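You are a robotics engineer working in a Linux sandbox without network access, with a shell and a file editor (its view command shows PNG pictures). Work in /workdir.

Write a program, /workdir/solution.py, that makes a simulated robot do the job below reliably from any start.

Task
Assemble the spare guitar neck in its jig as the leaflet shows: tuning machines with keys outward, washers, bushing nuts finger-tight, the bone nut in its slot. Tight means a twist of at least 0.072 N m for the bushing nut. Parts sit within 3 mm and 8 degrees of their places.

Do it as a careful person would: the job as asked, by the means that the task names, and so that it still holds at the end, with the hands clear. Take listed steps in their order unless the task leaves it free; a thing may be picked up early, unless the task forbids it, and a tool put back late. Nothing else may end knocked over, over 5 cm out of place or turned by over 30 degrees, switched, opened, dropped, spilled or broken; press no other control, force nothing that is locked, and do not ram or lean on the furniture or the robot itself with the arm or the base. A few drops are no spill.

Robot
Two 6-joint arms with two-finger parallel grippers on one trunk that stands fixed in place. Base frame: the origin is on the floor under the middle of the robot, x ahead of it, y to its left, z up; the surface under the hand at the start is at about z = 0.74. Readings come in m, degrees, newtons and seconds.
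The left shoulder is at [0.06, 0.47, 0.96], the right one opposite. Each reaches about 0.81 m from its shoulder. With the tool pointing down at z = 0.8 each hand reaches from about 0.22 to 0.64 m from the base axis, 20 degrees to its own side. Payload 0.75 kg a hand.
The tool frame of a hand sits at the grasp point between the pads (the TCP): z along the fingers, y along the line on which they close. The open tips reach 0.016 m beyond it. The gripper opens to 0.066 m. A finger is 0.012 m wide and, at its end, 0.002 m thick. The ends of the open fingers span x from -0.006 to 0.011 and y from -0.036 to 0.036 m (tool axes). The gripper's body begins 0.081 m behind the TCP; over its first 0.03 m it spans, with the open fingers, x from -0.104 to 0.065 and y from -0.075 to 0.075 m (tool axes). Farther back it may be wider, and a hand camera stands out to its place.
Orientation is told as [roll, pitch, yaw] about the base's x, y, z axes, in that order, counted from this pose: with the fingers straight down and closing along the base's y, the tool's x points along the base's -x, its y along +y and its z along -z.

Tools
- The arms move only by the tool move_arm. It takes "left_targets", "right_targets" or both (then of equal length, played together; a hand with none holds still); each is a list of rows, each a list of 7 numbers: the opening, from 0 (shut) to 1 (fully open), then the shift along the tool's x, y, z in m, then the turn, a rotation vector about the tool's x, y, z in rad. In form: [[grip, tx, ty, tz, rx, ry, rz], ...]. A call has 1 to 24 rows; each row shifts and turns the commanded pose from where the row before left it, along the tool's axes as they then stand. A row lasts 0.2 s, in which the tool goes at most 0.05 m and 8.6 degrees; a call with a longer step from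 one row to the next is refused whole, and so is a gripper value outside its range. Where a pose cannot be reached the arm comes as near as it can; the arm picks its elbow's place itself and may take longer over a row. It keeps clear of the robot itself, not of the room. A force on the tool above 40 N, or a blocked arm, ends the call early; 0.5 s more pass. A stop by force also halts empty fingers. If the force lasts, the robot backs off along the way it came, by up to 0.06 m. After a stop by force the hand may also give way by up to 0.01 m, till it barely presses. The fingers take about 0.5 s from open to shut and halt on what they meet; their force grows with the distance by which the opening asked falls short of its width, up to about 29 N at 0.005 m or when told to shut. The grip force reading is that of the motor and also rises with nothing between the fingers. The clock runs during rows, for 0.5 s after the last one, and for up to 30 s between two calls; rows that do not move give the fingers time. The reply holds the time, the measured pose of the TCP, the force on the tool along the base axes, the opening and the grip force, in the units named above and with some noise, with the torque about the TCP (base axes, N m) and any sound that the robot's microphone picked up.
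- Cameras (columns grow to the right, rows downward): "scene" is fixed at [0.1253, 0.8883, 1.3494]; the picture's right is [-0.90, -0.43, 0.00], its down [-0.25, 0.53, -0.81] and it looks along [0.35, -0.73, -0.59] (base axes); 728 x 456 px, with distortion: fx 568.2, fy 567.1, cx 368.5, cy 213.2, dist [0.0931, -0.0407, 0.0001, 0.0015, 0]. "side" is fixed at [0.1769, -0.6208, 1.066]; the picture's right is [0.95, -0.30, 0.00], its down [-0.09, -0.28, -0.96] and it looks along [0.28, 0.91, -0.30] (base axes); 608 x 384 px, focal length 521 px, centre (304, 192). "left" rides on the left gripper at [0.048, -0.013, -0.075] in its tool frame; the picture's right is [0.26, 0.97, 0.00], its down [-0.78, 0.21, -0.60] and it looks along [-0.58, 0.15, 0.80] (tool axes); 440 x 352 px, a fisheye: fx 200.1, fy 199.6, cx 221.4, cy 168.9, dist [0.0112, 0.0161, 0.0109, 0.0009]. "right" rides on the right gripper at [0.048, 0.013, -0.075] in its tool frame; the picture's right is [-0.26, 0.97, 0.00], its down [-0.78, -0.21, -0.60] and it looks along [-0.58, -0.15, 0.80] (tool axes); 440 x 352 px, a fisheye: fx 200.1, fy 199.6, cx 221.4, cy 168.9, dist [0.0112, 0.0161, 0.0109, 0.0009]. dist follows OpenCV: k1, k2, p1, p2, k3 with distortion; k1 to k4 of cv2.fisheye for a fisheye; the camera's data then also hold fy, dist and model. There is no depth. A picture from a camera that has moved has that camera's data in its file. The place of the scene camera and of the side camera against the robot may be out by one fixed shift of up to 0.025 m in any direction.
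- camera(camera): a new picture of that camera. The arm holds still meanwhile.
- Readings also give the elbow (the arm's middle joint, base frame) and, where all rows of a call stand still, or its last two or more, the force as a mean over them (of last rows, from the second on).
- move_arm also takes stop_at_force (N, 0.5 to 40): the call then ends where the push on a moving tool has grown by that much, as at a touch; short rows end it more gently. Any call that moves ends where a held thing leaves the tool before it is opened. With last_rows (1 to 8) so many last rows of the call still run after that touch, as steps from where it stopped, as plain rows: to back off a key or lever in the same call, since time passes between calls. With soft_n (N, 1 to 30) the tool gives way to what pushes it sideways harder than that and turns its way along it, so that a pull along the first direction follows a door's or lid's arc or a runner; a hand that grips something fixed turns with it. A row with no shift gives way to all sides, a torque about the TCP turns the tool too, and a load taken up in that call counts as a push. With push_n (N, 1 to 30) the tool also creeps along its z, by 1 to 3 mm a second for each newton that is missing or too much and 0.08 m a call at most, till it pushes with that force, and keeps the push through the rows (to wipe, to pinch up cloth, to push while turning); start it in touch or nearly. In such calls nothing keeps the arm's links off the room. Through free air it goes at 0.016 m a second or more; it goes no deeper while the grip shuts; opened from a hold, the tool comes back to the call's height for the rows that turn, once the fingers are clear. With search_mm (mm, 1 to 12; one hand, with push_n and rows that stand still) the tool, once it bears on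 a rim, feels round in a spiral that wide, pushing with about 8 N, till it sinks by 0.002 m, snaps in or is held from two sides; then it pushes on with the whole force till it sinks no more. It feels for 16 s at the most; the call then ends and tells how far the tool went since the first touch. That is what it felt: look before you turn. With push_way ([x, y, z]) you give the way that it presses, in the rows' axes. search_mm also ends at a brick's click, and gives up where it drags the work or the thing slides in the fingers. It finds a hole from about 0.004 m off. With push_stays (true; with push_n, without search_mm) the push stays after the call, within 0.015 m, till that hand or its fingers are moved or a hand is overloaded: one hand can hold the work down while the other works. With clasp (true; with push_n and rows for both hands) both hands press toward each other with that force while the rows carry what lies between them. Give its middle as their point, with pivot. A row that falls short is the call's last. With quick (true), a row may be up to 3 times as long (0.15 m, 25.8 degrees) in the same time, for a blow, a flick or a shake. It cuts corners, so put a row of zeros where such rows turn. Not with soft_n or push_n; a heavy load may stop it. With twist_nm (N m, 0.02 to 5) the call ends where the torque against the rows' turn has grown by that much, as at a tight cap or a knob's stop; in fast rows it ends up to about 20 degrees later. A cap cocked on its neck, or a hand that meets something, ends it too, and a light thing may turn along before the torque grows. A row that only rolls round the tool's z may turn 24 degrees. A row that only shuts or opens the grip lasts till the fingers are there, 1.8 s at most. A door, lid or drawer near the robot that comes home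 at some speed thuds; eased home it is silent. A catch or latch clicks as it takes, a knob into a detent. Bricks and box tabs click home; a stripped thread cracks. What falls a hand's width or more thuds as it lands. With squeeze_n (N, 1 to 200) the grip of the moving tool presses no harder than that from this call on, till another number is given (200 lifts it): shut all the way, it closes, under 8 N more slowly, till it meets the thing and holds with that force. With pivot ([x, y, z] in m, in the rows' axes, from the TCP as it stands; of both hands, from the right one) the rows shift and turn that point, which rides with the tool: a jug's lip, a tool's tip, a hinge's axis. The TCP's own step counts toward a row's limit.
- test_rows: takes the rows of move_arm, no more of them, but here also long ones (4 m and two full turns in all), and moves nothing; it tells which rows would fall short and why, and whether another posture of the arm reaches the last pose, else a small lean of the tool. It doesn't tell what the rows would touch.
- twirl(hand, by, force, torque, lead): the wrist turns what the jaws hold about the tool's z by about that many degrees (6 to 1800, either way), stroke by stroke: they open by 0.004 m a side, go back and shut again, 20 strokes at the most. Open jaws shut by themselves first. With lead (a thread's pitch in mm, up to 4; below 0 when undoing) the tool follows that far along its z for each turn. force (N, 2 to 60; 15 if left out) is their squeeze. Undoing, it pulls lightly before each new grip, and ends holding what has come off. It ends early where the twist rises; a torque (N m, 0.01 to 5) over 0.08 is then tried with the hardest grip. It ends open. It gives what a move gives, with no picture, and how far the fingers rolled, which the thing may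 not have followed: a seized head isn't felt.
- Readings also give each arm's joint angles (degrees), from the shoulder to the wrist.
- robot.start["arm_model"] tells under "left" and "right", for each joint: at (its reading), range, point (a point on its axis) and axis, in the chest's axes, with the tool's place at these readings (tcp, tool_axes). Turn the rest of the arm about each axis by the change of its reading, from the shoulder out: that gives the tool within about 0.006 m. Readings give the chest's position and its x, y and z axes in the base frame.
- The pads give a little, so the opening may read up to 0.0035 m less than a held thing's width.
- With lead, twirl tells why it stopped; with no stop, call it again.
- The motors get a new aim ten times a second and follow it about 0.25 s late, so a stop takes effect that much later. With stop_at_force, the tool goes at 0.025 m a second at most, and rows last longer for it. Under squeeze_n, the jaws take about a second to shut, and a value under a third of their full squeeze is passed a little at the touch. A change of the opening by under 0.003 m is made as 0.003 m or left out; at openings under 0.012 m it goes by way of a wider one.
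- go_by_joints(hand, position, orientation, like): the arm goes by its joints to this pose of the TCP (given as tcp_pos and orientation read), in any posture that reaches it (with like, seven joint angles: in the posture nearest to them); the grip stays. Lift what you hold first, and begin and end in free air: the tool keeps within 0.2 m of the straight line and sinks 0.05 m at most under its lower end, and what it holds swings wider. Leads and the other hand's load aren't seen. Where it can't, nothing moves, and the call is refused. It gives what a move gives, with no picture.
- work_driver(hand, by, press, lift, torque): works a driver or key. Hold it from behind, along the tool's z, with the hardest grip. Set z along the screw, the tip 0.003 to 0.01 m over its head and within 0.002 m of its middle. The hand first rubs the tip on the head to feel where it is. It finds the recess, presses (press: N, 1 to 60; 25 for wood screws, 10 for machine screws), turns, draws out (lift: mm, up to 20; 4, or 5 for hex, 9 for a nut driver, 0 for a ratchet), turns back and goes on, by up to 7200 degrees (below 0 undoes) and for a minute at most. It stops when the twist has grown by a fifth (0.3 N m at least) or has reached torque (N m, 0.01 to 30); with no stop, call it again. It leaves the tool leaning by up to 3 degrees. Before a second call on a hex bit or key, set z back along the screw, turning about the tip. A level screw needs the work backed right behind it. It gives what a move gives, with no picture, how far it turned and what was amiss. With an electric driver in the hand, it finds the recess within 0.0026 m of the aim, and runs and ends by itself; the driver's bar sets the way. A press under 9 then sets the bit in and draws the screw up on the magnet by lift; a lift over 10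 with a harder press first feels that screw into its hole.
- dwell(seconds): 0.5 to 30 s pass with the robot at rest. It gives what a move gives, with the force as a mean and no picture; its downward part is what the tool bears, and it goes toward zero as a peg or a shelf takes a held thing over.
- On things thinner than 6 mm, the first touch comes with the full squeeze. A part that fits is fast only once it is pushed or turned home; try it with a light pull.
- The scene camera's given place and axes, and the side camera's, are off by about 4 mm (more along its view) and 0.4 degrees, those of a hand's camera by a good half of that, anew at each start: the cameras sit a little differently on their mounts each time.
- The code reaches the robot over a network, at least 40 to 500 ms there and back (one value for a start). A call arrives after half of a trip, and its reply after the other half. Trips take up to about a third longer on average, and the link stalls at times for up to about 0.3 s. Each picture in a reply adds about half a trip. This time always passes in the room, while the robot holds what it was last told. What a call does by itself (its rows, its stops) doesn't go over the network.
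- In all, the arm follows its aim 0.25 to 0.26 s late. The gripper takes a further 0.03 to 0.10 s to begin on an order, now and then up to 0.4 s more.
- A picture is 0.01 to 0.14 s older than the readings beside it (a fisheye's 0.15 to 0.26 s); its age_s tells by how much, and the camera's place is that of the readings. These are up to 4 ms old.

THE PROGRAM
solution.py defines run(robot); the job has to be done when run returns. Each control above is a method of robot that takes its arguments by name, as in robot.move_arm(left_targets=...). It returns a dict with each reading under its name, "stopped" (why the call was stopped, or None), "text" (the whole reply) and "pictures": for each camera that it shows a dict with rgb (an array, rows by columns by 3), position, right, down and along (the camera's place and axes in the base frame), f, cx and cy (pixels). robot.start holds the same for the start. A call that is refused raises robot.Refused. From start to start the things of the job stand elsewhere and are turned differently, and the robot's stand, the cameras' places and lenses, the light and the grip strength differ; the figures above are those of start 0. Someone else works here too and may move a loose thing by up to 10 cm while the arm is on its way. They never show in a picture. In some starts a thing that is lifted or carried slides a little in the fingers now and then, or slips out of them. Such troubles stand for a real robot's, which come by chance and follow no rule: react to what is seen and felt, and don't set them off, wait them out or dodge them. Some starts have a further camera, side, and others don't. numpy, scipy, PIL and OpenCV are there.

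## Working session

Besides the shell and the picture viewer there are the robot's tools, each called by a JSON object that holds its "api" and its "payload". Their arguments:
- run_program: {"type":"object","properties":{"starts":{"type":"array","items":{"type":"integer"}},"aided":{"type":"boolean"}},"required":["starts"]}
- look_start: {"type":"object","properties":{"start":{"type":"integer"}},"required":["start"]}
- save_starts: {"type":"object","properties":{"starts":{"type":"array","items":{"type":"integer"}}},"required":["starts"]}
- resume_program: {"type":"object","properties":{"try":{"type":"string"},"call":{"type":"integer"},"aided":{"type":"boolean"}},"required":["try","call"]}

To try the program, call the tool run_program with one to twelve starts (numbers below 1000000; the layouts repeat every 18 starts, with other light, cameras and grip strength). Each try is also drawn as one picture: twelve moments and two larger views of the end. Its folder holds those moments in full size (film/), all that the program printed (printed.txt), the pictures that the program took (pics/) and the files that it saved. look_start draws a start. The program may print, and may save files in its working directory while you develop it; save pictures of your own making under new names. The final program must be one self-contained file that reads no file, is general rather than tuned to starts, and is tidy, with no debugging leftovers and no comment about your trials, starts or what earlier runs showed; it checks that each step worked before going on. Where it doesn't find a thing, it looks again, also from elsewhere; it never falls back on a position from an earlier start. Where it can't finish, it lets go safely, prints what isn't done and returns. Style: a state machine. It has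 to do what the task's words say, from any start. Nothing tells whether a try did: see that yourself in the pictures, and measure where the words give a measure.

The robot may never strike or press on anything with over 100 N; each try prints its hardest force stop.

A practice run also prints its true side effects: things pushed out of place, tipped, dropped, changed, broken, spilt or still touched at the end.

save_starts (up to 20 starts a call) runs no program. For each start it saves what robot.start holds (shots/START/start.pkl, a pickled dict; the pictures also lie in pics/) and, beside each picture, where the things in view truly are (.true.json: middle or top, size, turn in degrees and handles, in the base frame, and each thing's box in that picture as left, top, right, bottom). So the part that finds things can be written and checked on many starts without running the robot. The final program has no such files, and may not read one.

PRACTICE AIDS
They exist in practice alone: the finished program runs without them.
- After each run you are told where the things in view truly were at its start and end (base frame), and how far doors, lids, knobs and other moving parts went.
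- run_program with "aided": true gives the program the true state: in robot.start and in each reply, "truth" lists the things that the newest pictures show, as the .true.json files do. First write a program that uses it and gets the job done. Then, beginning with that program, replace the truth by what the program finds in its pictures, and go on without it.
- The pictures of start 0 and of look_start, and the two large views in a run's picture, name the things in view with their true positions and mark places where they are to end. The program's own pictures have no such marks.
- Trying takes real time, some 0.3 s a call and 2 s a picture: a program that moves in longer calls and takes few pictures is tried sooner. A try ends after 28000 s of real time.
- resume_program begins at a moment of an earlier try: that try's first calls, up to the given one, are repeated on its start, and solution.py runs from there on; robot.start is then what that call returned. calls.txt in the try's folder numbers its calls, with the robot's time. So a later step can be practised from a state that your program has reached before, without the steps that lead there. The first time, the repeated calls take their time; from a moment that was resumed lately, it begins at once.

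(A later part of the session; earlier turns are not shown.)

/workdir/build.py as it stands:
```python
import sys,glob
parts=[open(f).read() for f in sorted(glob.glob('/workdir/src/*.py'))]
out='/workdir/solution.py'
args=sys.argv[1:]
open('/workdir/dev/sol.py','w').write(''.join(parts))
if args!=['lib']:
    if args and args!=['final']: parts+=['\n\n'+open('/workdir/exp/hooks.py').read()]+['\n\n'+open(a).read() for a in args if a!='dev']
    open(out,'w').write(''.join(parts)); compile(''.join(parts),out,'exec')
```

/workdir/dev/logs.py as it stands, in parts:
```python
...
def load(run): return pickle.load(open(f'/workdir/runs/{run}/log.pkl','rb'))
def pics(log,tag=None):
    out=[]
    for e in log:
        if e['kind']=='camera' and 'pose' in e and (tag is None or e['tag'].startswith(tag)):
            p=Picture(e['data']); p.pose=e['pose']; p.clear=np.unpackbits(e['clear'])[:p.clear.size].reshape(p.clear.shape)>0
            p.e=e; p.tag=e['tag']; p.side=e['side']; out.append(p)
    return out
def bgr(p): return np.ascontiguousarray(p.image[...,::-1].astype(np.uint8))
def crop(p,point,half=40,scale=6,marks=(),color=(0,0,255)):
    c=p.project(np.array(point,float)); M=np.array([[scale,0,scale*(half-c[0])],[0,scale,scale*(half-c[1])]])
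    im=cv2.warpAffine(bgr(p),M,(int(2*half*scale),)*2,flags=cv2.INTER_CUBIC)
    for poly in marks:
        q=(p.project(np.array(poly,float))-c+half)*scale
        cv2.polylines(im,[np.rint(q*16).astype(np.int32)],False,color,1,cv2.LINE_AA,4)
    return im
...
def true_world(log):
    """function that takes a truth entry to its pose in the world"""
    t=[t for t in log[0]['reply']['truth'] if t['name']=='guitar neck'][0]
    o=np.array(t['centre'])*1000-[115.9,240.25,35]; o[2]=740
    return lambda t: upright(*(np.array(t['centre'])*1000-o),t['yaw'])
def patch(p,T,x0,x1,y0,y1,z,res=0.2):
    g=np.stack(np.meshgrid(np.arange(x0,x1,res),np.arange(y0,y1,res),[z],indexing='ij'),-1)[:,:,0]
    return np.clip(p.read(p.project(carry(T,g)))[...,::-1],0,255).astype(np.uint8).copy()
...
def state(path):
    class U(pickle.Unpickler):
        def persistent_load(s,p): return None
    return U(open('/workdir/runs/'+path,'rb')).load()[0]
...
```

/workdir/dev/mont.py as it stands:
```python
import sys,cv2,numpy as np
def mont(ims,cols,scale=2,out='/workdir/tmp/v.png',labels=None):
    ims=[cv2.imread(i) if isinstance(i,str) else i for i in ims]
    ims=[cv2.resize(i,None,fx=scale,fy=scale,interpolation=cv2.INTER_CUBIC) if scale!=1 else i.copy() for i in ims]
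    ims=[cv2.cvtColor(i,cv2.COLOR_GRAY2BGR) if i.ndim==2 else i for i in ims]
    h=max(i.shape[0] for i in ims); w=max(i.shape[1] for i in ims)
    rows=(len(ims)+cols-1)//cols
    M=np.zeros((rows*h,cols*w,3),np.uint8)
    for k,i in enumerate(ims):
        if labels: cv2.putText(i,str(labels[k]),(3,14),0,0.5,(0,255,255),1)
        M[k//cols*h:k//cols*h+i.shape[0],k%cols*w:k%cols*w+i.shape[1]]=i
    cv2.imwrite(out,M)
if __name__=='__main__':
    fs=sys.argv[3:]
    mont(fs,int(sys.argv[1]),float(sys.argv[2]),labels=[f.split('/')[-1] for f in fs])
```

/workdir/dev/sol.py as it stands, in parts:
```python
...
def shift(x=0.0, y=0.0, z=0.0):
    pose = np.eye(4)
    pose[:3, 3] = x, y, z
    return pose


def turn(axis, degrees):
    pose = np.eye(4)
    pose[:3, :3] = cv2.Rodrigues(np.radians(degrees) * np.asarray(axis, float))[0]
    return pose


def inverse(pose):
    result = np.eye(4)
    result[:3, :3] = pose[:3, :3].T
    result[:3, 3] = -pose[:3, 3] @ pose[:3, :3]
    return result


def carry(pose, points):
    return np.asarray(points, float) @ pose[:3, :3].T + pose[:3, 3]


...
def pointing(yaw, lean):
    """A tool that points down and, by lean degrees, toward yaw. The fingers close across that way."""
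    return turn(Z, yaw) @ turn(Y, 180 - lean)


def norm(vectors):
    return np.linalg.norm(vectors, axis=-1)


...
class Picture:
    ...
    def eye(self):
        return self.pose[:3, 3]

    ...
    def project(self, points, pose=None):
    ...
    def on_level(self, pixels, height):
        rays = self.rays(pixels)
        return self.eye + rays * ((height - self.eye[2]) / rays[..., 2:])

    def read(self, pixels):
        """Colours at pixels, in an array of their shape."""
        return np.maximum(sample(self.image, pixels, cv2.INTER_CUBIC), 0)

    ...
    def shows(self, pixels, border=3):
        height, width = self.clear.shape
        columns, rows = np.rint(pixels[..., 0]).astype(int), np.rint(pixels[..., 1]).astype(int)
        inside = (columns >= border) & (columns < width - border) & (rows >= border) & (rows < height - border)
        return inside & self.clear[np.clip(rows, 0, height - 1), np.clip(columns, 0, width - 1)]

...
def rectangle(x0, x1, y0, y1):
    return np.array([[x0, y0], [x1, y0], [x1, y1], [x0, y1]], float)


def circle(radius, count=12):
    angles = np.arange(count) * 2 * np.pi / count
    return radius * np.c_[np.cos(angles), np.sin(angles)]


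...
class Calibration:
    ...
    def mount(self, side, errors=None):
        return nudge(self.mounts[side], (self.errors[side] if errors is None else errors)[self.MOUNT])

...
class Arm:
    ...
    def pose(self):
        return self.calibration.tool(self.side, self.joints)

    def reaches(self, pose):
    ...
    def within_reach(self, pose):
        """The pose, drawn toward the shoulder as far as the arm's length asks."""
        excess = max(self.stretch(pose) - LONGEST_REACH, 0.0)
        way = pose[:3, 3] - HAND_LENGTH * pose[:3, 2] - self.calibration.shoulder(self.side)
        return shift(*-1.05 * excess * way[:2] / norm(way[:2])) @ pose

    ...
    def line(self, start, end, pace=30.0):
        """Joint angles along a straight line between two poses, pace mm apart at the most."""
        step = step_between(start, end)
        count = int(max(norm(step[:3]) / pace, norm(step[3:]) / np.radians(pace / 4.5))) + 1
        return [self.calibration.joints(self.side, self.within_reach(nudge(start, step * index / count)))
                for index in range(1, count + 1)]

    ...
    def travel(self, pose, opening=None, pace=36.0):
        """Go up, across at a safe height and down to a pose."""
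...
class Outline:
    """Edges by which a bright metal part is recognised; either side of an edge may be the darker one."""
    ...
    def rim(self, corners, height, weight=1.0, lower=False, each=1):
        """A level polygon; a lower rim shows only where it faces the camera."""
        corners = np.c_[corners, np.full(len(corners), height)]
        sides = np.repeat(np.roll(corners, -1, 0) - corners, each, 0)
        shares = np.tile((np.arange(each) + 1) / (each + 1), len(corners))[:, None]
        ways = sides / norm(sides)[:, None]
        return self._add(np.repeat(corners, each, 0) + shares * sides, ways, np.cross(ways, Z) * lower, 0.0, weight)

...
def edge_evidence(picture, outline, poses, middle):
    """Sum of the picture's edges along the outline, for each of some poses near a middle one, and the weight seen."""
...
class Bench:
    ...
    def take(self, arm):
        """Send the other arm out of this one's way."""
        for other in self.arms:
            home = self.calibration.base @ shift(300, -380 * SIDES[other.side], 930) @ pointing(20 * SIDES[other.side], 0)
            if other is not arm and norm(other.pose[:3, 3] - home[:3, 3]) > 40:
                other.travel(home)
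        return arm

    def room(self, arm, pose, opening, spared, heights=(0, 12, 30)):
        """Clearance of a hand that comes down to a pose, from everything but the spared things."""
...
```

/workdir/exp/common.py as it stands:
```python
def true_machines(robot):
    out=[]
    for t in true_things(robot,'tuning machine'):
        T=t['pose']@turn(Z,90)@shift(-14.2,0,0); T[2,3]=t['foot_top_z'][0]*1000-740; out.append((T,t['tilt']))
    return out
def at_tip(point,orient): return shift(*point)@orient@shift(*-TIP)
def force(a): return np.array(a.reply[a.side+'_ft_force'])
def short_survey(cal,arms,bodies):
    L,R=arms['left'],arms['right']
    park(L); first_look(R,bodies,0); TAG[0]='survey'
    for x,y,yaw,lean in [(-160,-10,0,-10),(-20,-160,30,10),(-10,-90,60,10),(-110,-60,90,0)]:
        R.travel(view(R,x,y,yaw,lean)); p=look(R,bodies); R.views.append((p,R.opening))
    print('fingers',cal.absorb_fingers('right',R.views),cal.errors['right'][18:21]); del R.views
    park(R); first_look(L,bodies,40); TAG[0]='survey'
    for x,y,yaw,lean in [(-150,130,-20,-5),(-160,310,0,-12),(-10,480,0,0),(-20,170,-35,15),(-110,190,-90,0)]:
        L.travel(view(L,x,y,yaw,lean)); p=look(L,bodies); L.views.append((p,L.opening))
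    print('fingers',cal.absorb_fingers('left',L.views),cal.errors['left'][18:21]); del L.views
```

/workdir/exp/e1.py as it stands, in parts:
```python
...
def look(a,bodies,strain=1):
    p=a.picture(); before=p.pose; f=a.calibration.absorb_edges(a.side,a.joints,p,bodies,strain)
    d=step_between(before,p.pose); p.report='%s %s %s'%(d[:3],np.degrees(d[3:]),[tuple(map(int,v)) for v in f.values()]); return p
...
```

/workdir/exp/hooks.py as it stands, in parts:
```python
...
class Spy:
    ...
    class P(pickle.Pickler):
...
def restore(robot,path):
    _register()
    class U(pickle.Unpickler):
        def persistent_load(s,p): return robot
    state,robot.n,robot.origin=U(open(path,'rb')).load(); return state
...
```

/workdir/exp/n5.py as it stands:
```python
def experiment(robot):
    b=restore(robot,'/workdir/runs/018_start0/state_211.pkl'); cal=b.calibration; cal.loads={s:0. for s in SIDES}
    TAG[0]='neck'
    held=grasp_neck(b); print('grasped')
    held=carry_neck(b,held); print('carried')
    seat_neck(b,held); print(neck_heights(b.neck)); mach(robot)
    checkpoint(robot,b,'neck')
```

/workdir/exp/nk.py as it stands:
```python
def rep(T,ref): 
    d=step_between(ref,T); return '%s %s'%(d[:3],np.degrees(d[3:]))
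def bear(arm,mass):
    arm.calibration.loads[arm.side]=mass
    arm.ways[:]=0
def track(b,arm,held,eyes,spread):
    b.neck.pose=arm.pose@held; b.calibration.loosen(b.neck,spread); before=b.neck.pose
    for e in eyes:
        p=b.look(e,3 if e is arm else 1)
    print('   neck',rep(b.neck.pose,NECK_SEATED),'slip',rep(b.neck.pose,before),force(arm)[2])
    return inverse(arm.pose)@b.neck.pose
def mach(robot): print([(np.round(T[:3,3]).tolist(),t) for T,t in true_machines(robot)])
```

```bash
cd /workdir
cat > exp/v1.py <<'E'
def aim_at(arm,point,dist,yaw,lean,up=0):
    T=pointing(yaw,lean); C=T@arm.calibration.mount(arm.side)
    way=C[:3,2]*np.cos(np.radians(up))-C[:3,1]*np.sin(np.radians(up))
    return shift(*(np.array(point)-dist*way-C[:3,3]))@T
def experiment(robot):
    b=restore(robot,'/workdir/runs/023_start0/state_244.pkl'); cal=b.calibration
    TAG[0]='close'
    for arm,views in((b.right,[((0,0,45),160,200,-30,10),((0,0,45),150,250,-25,10),((0,0,45),150,45,10,20),((0,97,50),125,60,20,15),((-134,-78,20),105,0,0,10),((-134,-78,20),105,90,0,10),((-134,-78,20),100,45,30,0),((-72,20,10),110,60,0,10),((-134,0,10),115,30,-10,10),((-134,0,10),110,0,25,0)]),
                     (b.left,[((0,97,50),110,-90,10,10),((0,97,50),110,-20,10,10),((0,97,50),115,160,-30,5),((0,20,45),150,160,-30,10),((-134,110,10),115,-30,-10,10),((-153,465,10),100,0,30,0),((0,535,45),150,0,-10,15)])):
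        b.take(arm)
        for v in views:
            T=aim_at(arm,*v); T2=arm.within_reach(T); ok=arm.reaches(shift(-.5,0)@T2); room=b.room(arm,T2,66,[],(0,))
            if ok and room>2:
                arm.travel(T2,66); p=b.look(arm); print(robot.n,arm.side,p.eye,np.ravel(list(p.fits.values())))
            else: print('skip',v,ok,room)
E
python3 build.py exp/e1.py exp/common.py exp/nk.py exp/v1.py
```

```text
(no output)
```

{"api": "resume_program", "payload": {"try": "023_start0", "call": 244, "aided": true}}

```text
start 0: the program ran to its end; ended at 618 s after 37 calls; force stops 0; side effects: none; picture: runs/024_start0/film.png
truly, at the start (base frame, m): guitar neck middle [0.633, 0.215, 0.775], turned -90.0 degrees; tuning machine middle [0.39, 0.483, 0.76], turned 97.0 degrees; washer middle [0.383, 0.117, 0.749], turned -96.0 degrees; tuning machine middle [0.358, 0.346, 0.76], turned -98.0 degrees; washer middle [0.375, 0.076, 0.749], turned -71.0 degrees; tuning machine middle [0.436, 0.217, 0.76], turned 27.0 degrees; washer middle [0.403, 0.043, 0.757], turned -90.0 degrees; tuning machine middle [0.403, 0.398, 0.76], turned -80.0 degrees; washer middle [0.403, 0.007, 0.757], turned -90.0 degrees; tuning machine middle [0.433, 0.559, 0.76], turned -110.0 degrees; washer middle [0.363, -0.029, 0.749], turned -91.0 degrees; tuning machine middle [0.347, 0.27, 0.76], turned -62.0 degrees; washer middle [0.403, -0.065, 0.757], turned -90.0 degrees; bone nut middle [0.383, -0.103, 0.76], turned -90.0 degrees; bushing nut middle [0.364, 0.44, 0.746], turned 124.0 degrees; bushing nut middle [0.604, 0.255, 0.746], turned -33.0 degrees
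truly, at the end (base frame, m): guitar neck middle [0.518, 0.215, 0.783], turned -90.0 degrees; tuning machine middle [0.48, -0.065, 0.78], turned 90.0 degrees; washer middle [0.383, 0.117, 0.749], turned -96.0 degrees; tuning machine middle [0.554, -0.065, 0.78], turned -90.0 degrees; washer middle [0.375, 0.076, 0.749], turned -71.0 degrees; tuning machine middle [0.554, 0.015, 0.78], turned -90.0 degrees; washer middle [0.403, 0.043, 0.757], turned -90.0 degrees; tuning machine middle [0.48, 0.015, 0.78], turned 89.0 degrees; washer middle [0.403, 0.007, 0.757], turned -90.0 degrees; tuning machine middle [0.48, -0.025, 0.78], turned 89.0 degrees; washer middle [0.363, -0.029, 0.749], turned -91.0 degrees; tuning machine middle [0.554, -0.025, 0.78], turned -90.0 degrees; washer middle [0.403, -0.065, 0.757], turned -90.0 degrees; bone nut middle [0.383, -0.103, 0.76], turned -90.0 degrees; bushing nut middle [0.364, 0.44, 0.746], turned 124.0 degrees; bushing nut middle [0.604, 0.255, 0.746], turned -33.0 degrees
248 right [ -3.37 -21.24 206.27] [ 50  50  39  42  43 164   0   0]
253 right [ 18.5   -3.56 193.71] [ 27  27 110 115  58 180   0   0]
256 right [-60.54 -44.01 175.17] [  4   6   7  10  84 143   0   0]
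259 right [-78.77   6.86 142.08] [ 27  81  21  23  97 174   0   0]
261 right [-178.    -65.92  113.08] [26 46 46 47 40 62  0  0]
263 right [-147.48 -124.38  113.44] [52 81 75 89 26 43  0  0]
skip ((-134, -78, 20), 100, 45, 30, 0) False -3.1120971976087306
skip ((-72, 20, 10), 110, 60, 0, 10) True -3.1495307205644862
265 right [-167.47   -4.65  119.73] [ 56  91 128 131  75 125   0   0]
skip ((-134, 0, 10), 110, 0, 25, 0) True -4.101786566269402
269 left [-15.04 159.68 139.24] [ 30  32  60  61  67 164   0   0]
271 left [-64.31 106.91 139.43] [  0  28   0   0 136 227   0   0]
274 left [  7.46 111.03 163.57] [ 69  70  93  97  67 171   0   0]
276 left [ -2.45  39.49 193.28] [ 28  28 105 111  46 122   0   0]
279 left [-167.88  115.06  118.99] [ 82 122 110 115  72 113   0   0]
skip ((-153, 465, 10), 100, 0, 30, 0) False -3.1402942708041977
281 left [-30.13 520.19 193.34] [67 70  0  0 40 51  0  0]
```

```bash
cd /workdir; cat > tmp/a.py <<'E'
import sys; sys.path.insert(0,'dev')
from logs import *
log=load('024_start0'); P={p.e['n']:p for p in pics(log)}
mont([bgr(P[n]) for n in(248,256,271,274)],2,1.8)
E
python3 tmp/a.py
```

```text
(no output)
```

View /workdir/tmp/v.png

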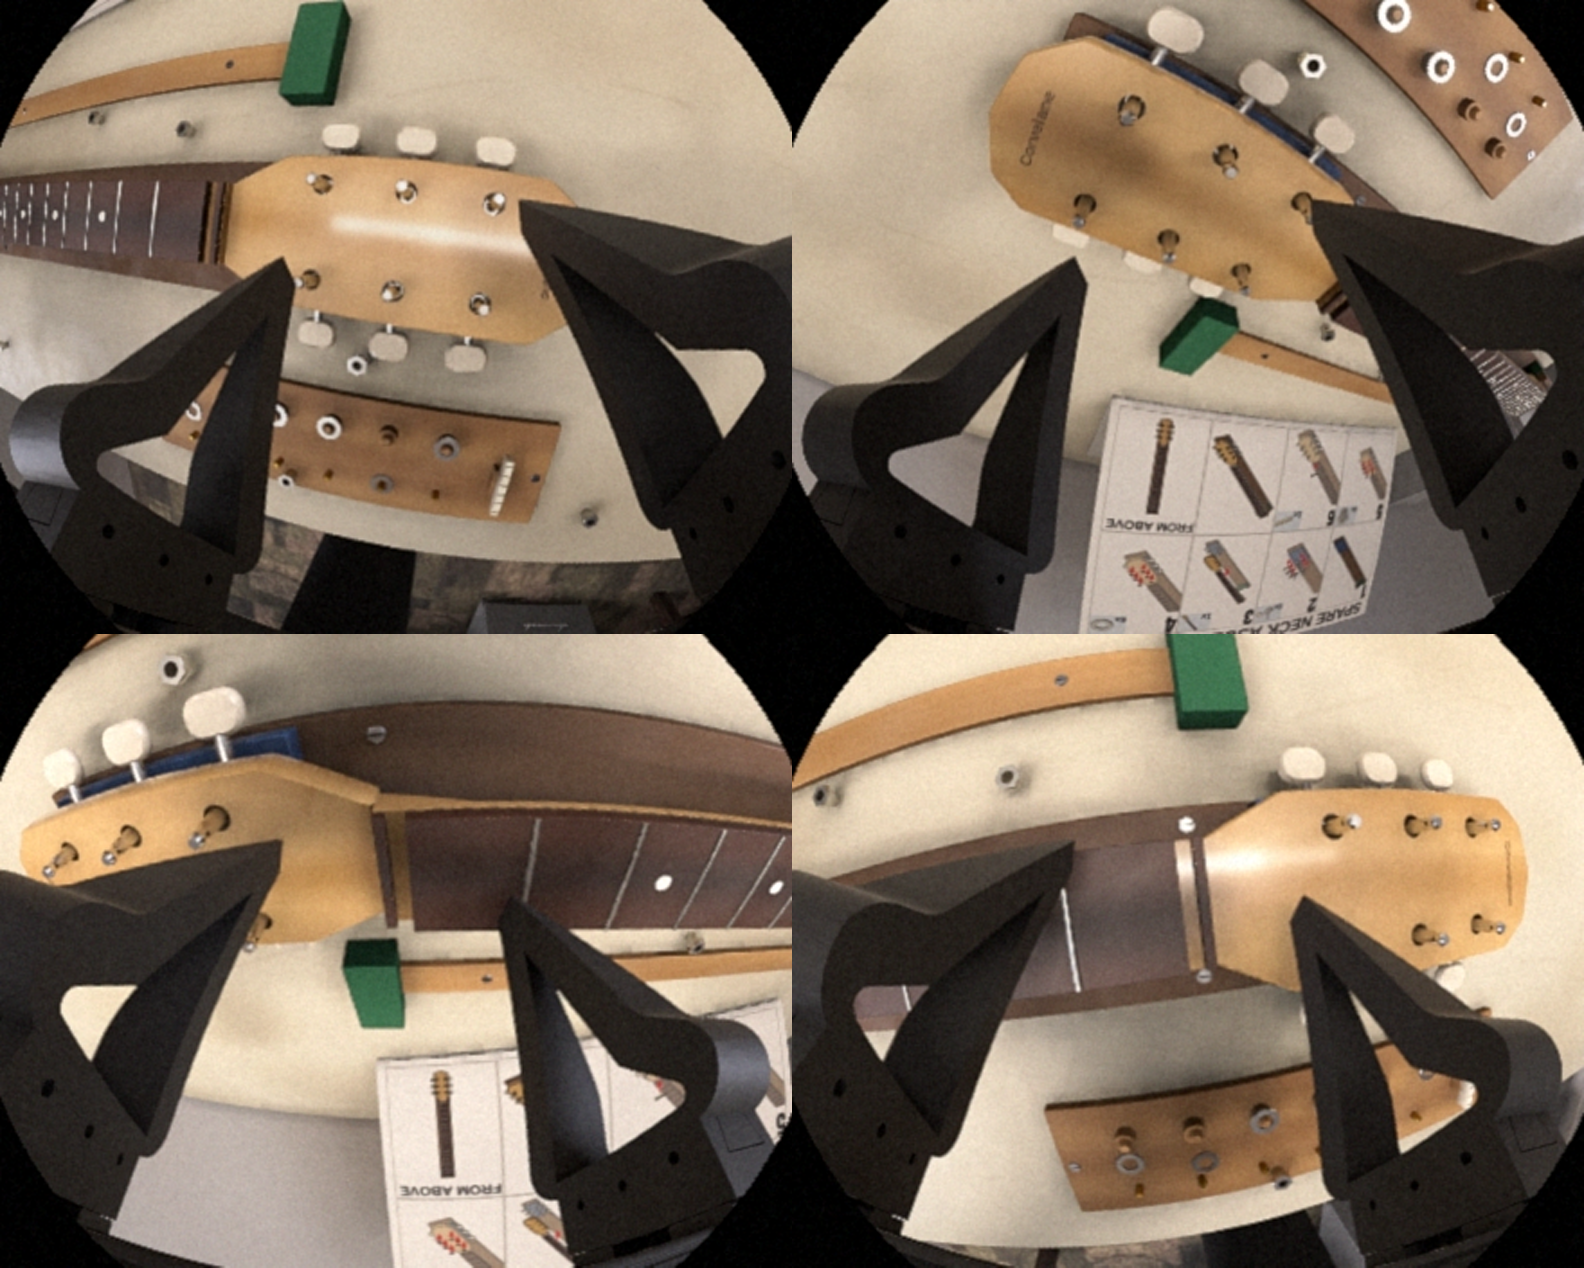

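```bash
cd /workdir; cat > tmp/a.py <<'E'
import sys; sys.path.insert(0,'dev')
from logs import *
log=load('024_start0'); P={p.e['n']:p for p in pics(log)}
b=state('023_start0/state_244.pkl'); N=b.neck; print(N.pose[:3,3])
ims=[]
for n in(248,253,274):
    p=P[n]; res=.15
    im=patch(p,N.pose,-45,45,-100,130,12.8,res)
    for pr in N.prisms[:2]+N.prisms[3:]:
        q=p.on_level(p.project(carry(N.pose,pr.upper)),N.pose[2,3]+12.8); q=carry(inverse(N.pose),q)
        cv2.polylines(im,[np.rint(16*(q[:,1::-1]-[-100,-45])/res).astype(np.int32)],True,(0,0,255),1,cv2.LINE_AA,4)
    ims.append(im)
mont(ims,1,0.9)
E
python3 tmp/a.py
```

```text
[ 0.32 -0.06 31.5 ]
```

View /workdir/tmp/v.png

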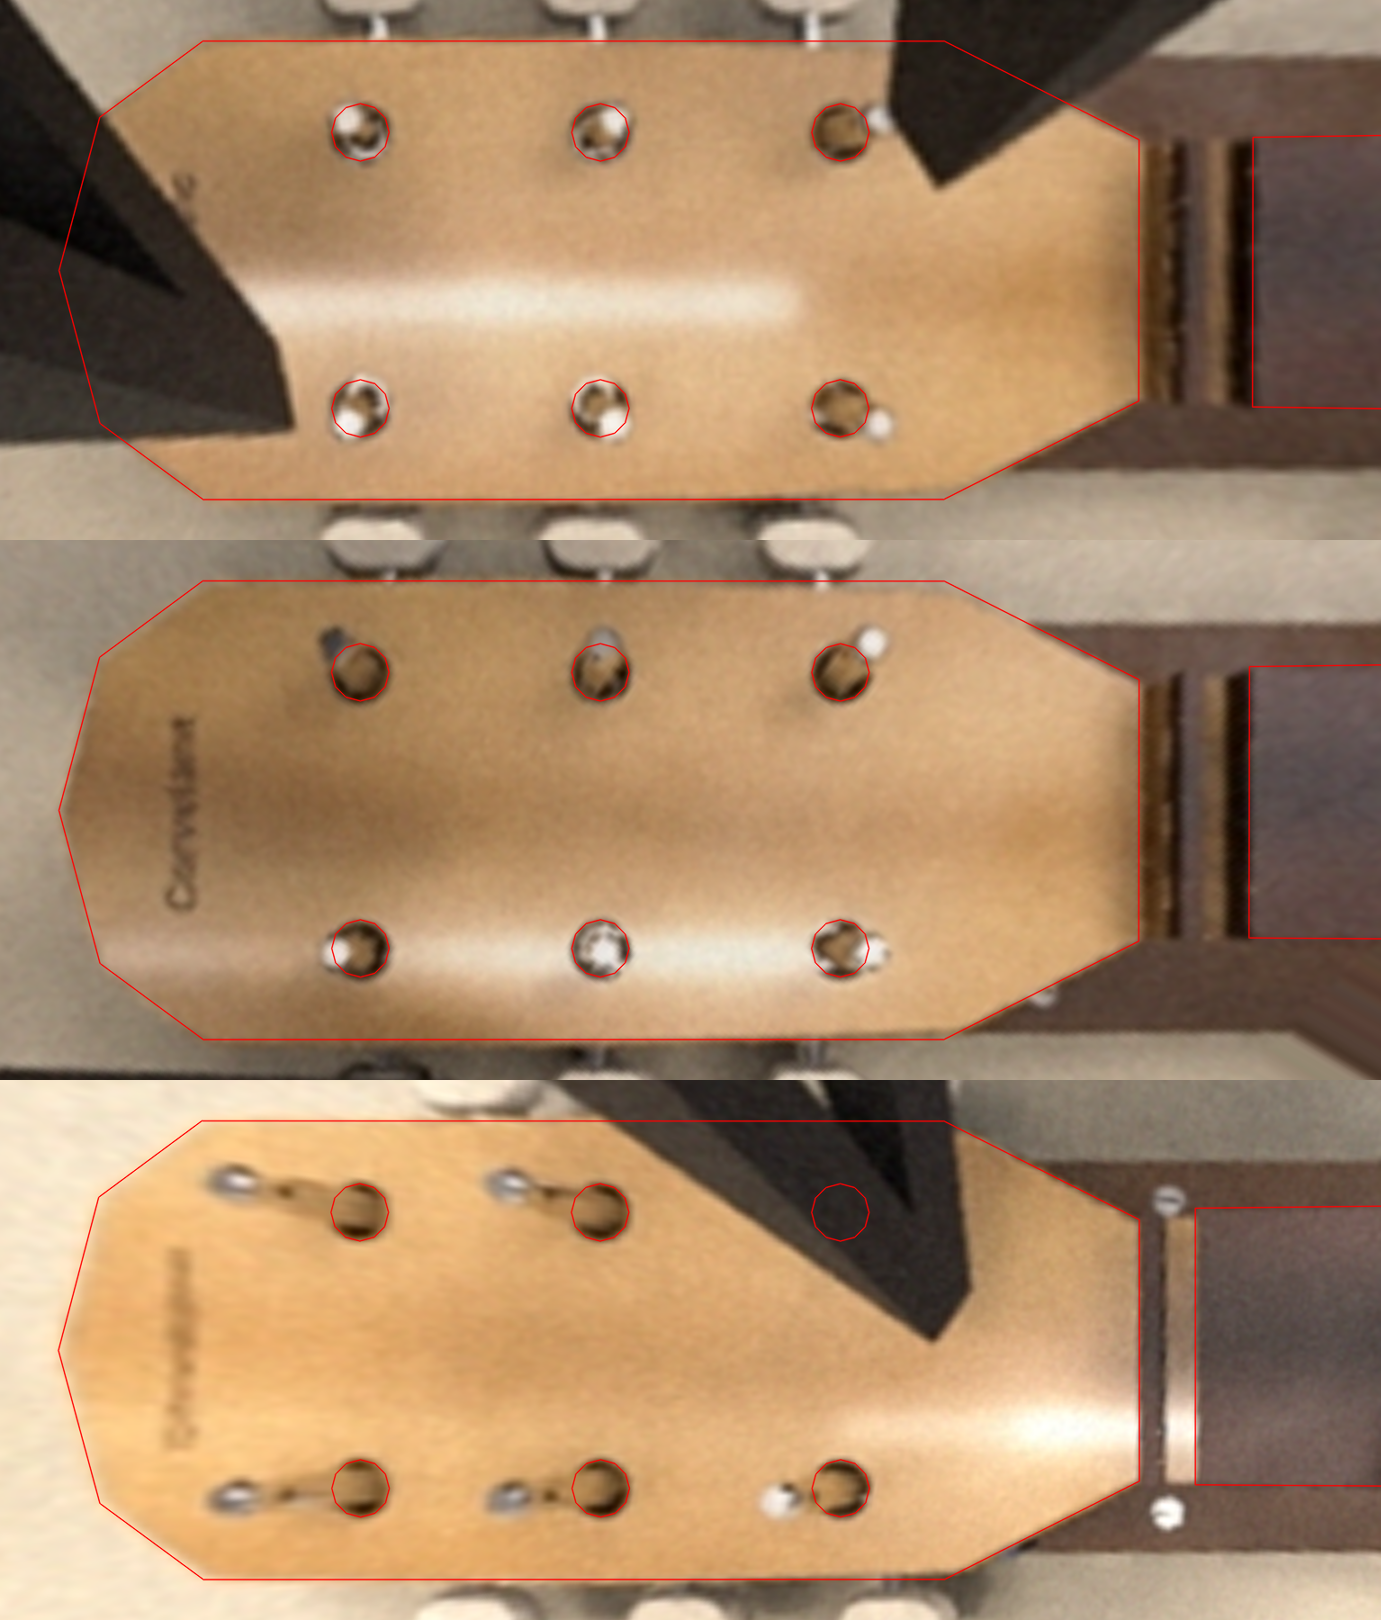

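```bash
cd /workdir; cat > tmp/a.py <<'E'
import sys; sys.path.insert(0,'dev')
from logs import *
log=load('024_start0'); P={p.e['n']:p for p in pics(log)}
b=state('023_start0/state_244.pkl'); N=b.neck
# y-z section: every view paints its profile along its rays
ims=[]; res=.05
for n in(248,259,276,274,269):
    p=P[n]; print(n,carry(inverse(N.pose),p.eye))
    g=np.stack(np.meshgrid(np.arange(28,10,-res*2),np.arange(84,106,res*2),np.arange(-12,12.1,1.),indexing='ij'),-1)[...,::-1]
    px=p.project(carry(N.pose,g)); w=p.shows(px)[...,None]*1.
    im=(p.read(px)*w).sum(2)/np.maximum(w.sum(2),1e-6); im=np.clip(255*(im/255)**.7,0,255)[...,::-1].astype(np.uint8)
    im=cv2.resize(im,None,fx=2,fy=2,interpolation=cv2.INTER_CUBIC)
    for y in range(85,106,5): cv2.line(im,(int((y-84)/res),0),(int((y-84)/res),400),(255,0,0),1)
    for z in(12.8,15,20,23.5): cv2.line(im,(0,int((28-z)/res)),(500,int((28-z)/res)),(255,0,0),1)
    ims.append(im)
ims.append(patch(P[271],N.pose@shift(-21)@turn(Y,-90),0,28,84,108,0,.065)[::-1].copy())
mont(ims,3,1)
E
python3 tmp/a.py
```

```text
248 [ -4.07 -21.34 174.75]
259 [-79.36   6.67 110.4 ]
276 [ -3.23  39.4  161.81]
274 [  6.62 110.99 132.19]
269 [-15.91 159.61 107.85]
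```

View /workdir/tmp/v.png

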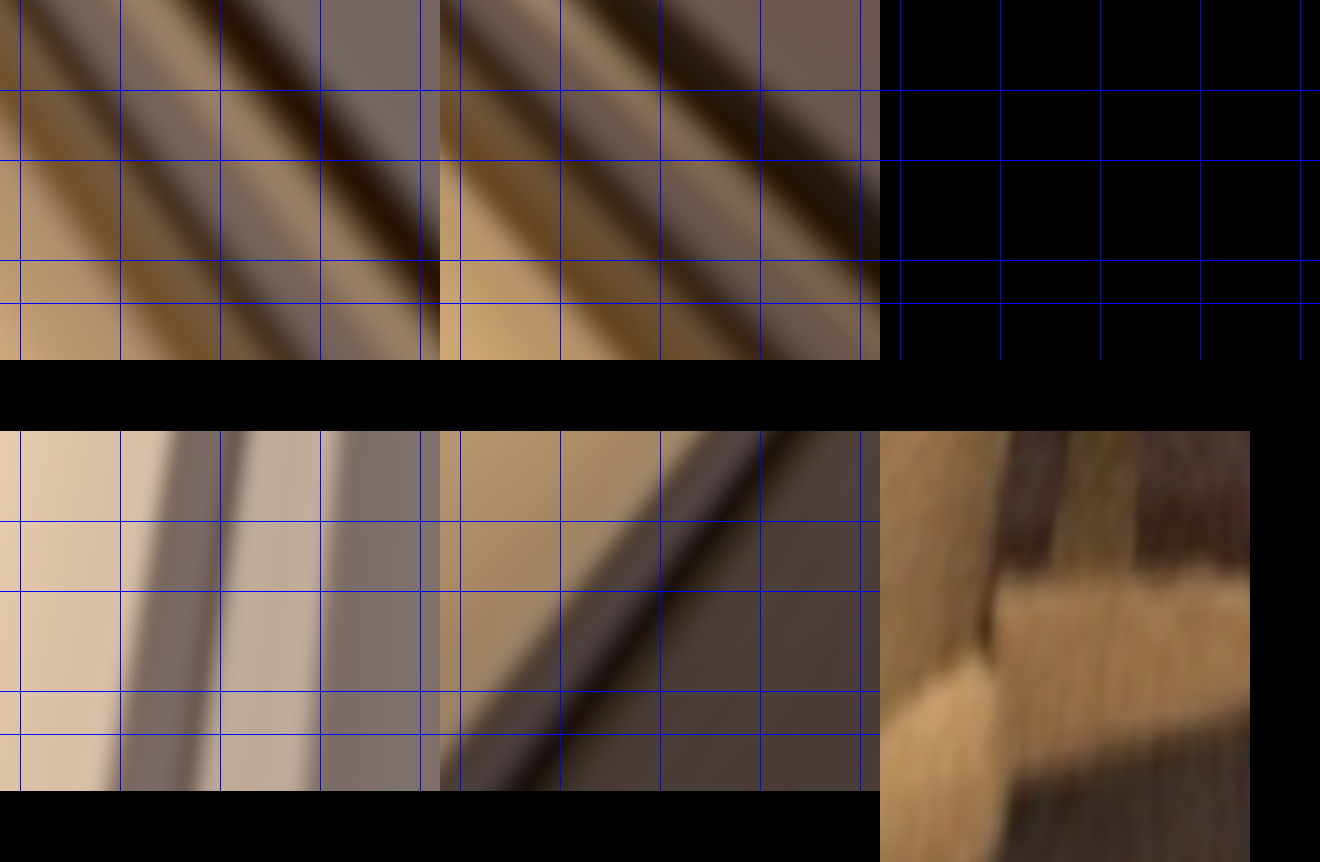

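```bash
cd /workdir
cat > tmp/a.py <<'E'
import sys; sys.path.insert(0,'dev')
from logs import *
log=load('024_start0'); P={p.e['n']:p for p in pics(log)}
ims=[crop(P[n],(-134.2,-78,20),55,4) for n in(261,263,265)]+[crop(P[265],(-134,10,10),80,2.75),crop(P[279],(-134,110,10),80,2.75),crop(P[261],(-134,-25,10),60,3.67)]
mont(ims,3,1.15)
E
python3 tmp/a.py
```

```text
(no output)
```

View /workdir/tmp/v.png

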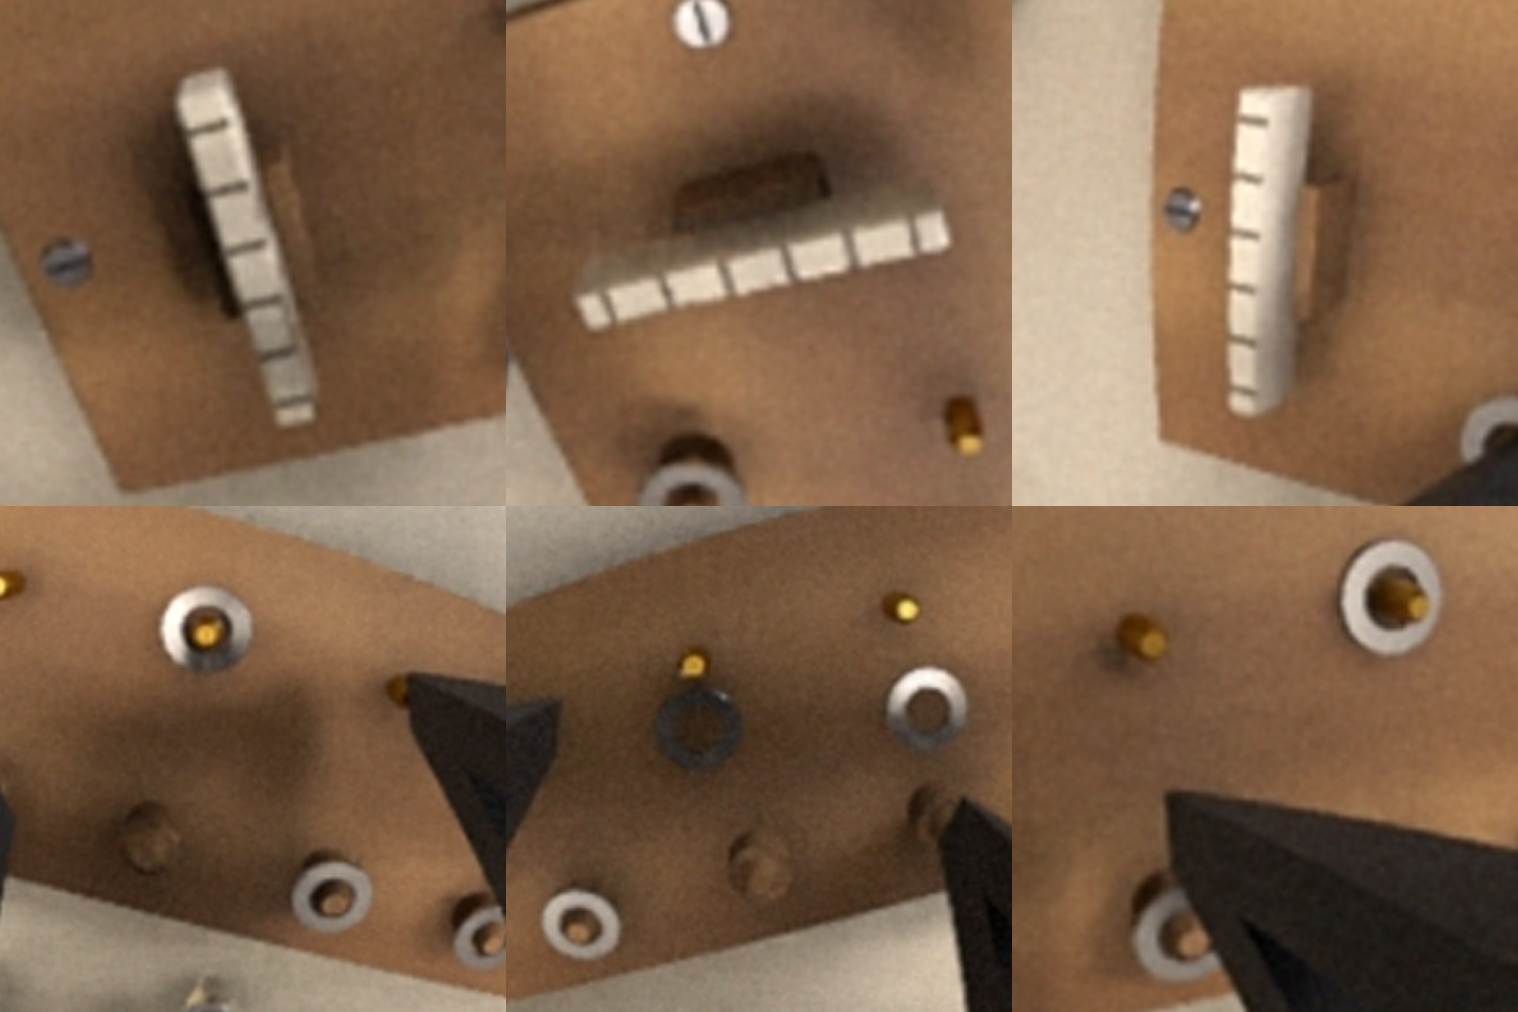

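```bash
cd /workdir; cat > tmp/a.py <<'E'
import sys; sys.path.insert(0,'dev')
from logs import *
from scipy.optimize import minimize
log=load('024_start0'); P=pics(log); W=true_world(load('018_start0'))
T=load('018_start0')[0]['reply']['truth']
def score(O,pose,PP):
    s=[edge_evidence(p,O,pose[None],pose) for p in PP]; return sum(a[0] for a,b in s)/max(sum(b for a,b in s),1)
for t in T:
    if t['name']=='washer':
        pose=W(t); pose[2,3]-=1
        PP=[p for p in P if norm(p.eye-pose[:3,3])<150 and p.shows(p.project(pose[None,:3,3]))[0]]
        if len(PP)<2: continue
        def f(v):
            O=Outline().rim(circle(v[3],24),2).rim(circle(v[4],16),2); return -score(O,shift(*v[:3])@pose,PP)
        r=minimize(f,[0,0,0,8,4.5],method='Powell',options=dict(direc=np.eye(5)*.3)); print(pose[:3,3],len(PP),r.x,-r.fun)
t=[t for t in T if t['name']=='bone nut'][0]; pose=W(t)@turn(Z,90); pose[2,3]=15
PP=[p for p in P if p.e['n'] in(261,263,265,248,253)]
def f(v):
    R=rectangle(-v[3],v[3],-v[4],v[4]); O=Outline().rim(R,v[2],each=8).rim(R,v[5],lower=True,each=8); return -score(O,shift(v[0],v[1])@pose,PP)
r=minimize(f,[0,0,9.5,21,2.5,0],method='Powell',options=dict(direc=np.eye(6)*.3)); print(pose[:3,3],r.x,-r.fun)
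# nut close-ups
ims=[]
for run in('024_start0','018_start0'):
  for p in pics(load(run)):
    for c in[(-72,20,6),(-153,465,6),(87,280,6)]:
        if norm(p.eye-c)<150 and p.shows(p.project(np.array([c],float)),12)[0] and len(ims)<12: ims.append(crop(p,c,18,8)); print(run,p.e['n'],p.eye-c)
mont(ims,4,1)
E
python3 tmp/a.py
```

```text
[-114.1    68.25   16.  ] 3 [-0.45 -0.03 -0.61  7.82  4.69] 1.8597600763467195
[-154.1    -3.75    8.  ] 2 [ 0.2  -0.76 -0.1   7.69  4.47] 1.6304365285688616
[-134.1   -77.75   15.  ] [ 0.05 -0.23  8.89 21.25  2.82  2.53] 1.2260402370237733
018_start0 59 [ 3.88 83.5  92.77]
018_start0 67 [-28.39 -48.26  97.4 ]
018_start0 69 [-24.44 -48.92  65.9 ]
018_start0 78 [-24.66 -51.63  64.61]
018_start0 98 [ 24.76 -85.37 101.53]
018_start0 103 [ 25.83 -85.25 101.85]
018_start0 106 [ 2.24 77.92 99.75]
018_start0 114 [-26.43 -34.47 111.15]
018_start0 116 [-24.59 -36.6   80.31]
018_start0 121 [-23.77 -38.32  80.02]
018_start0 134 [  6.85 -59.12 110.56]
018_start0 139 [  7.79 -58.65 111.96]
```

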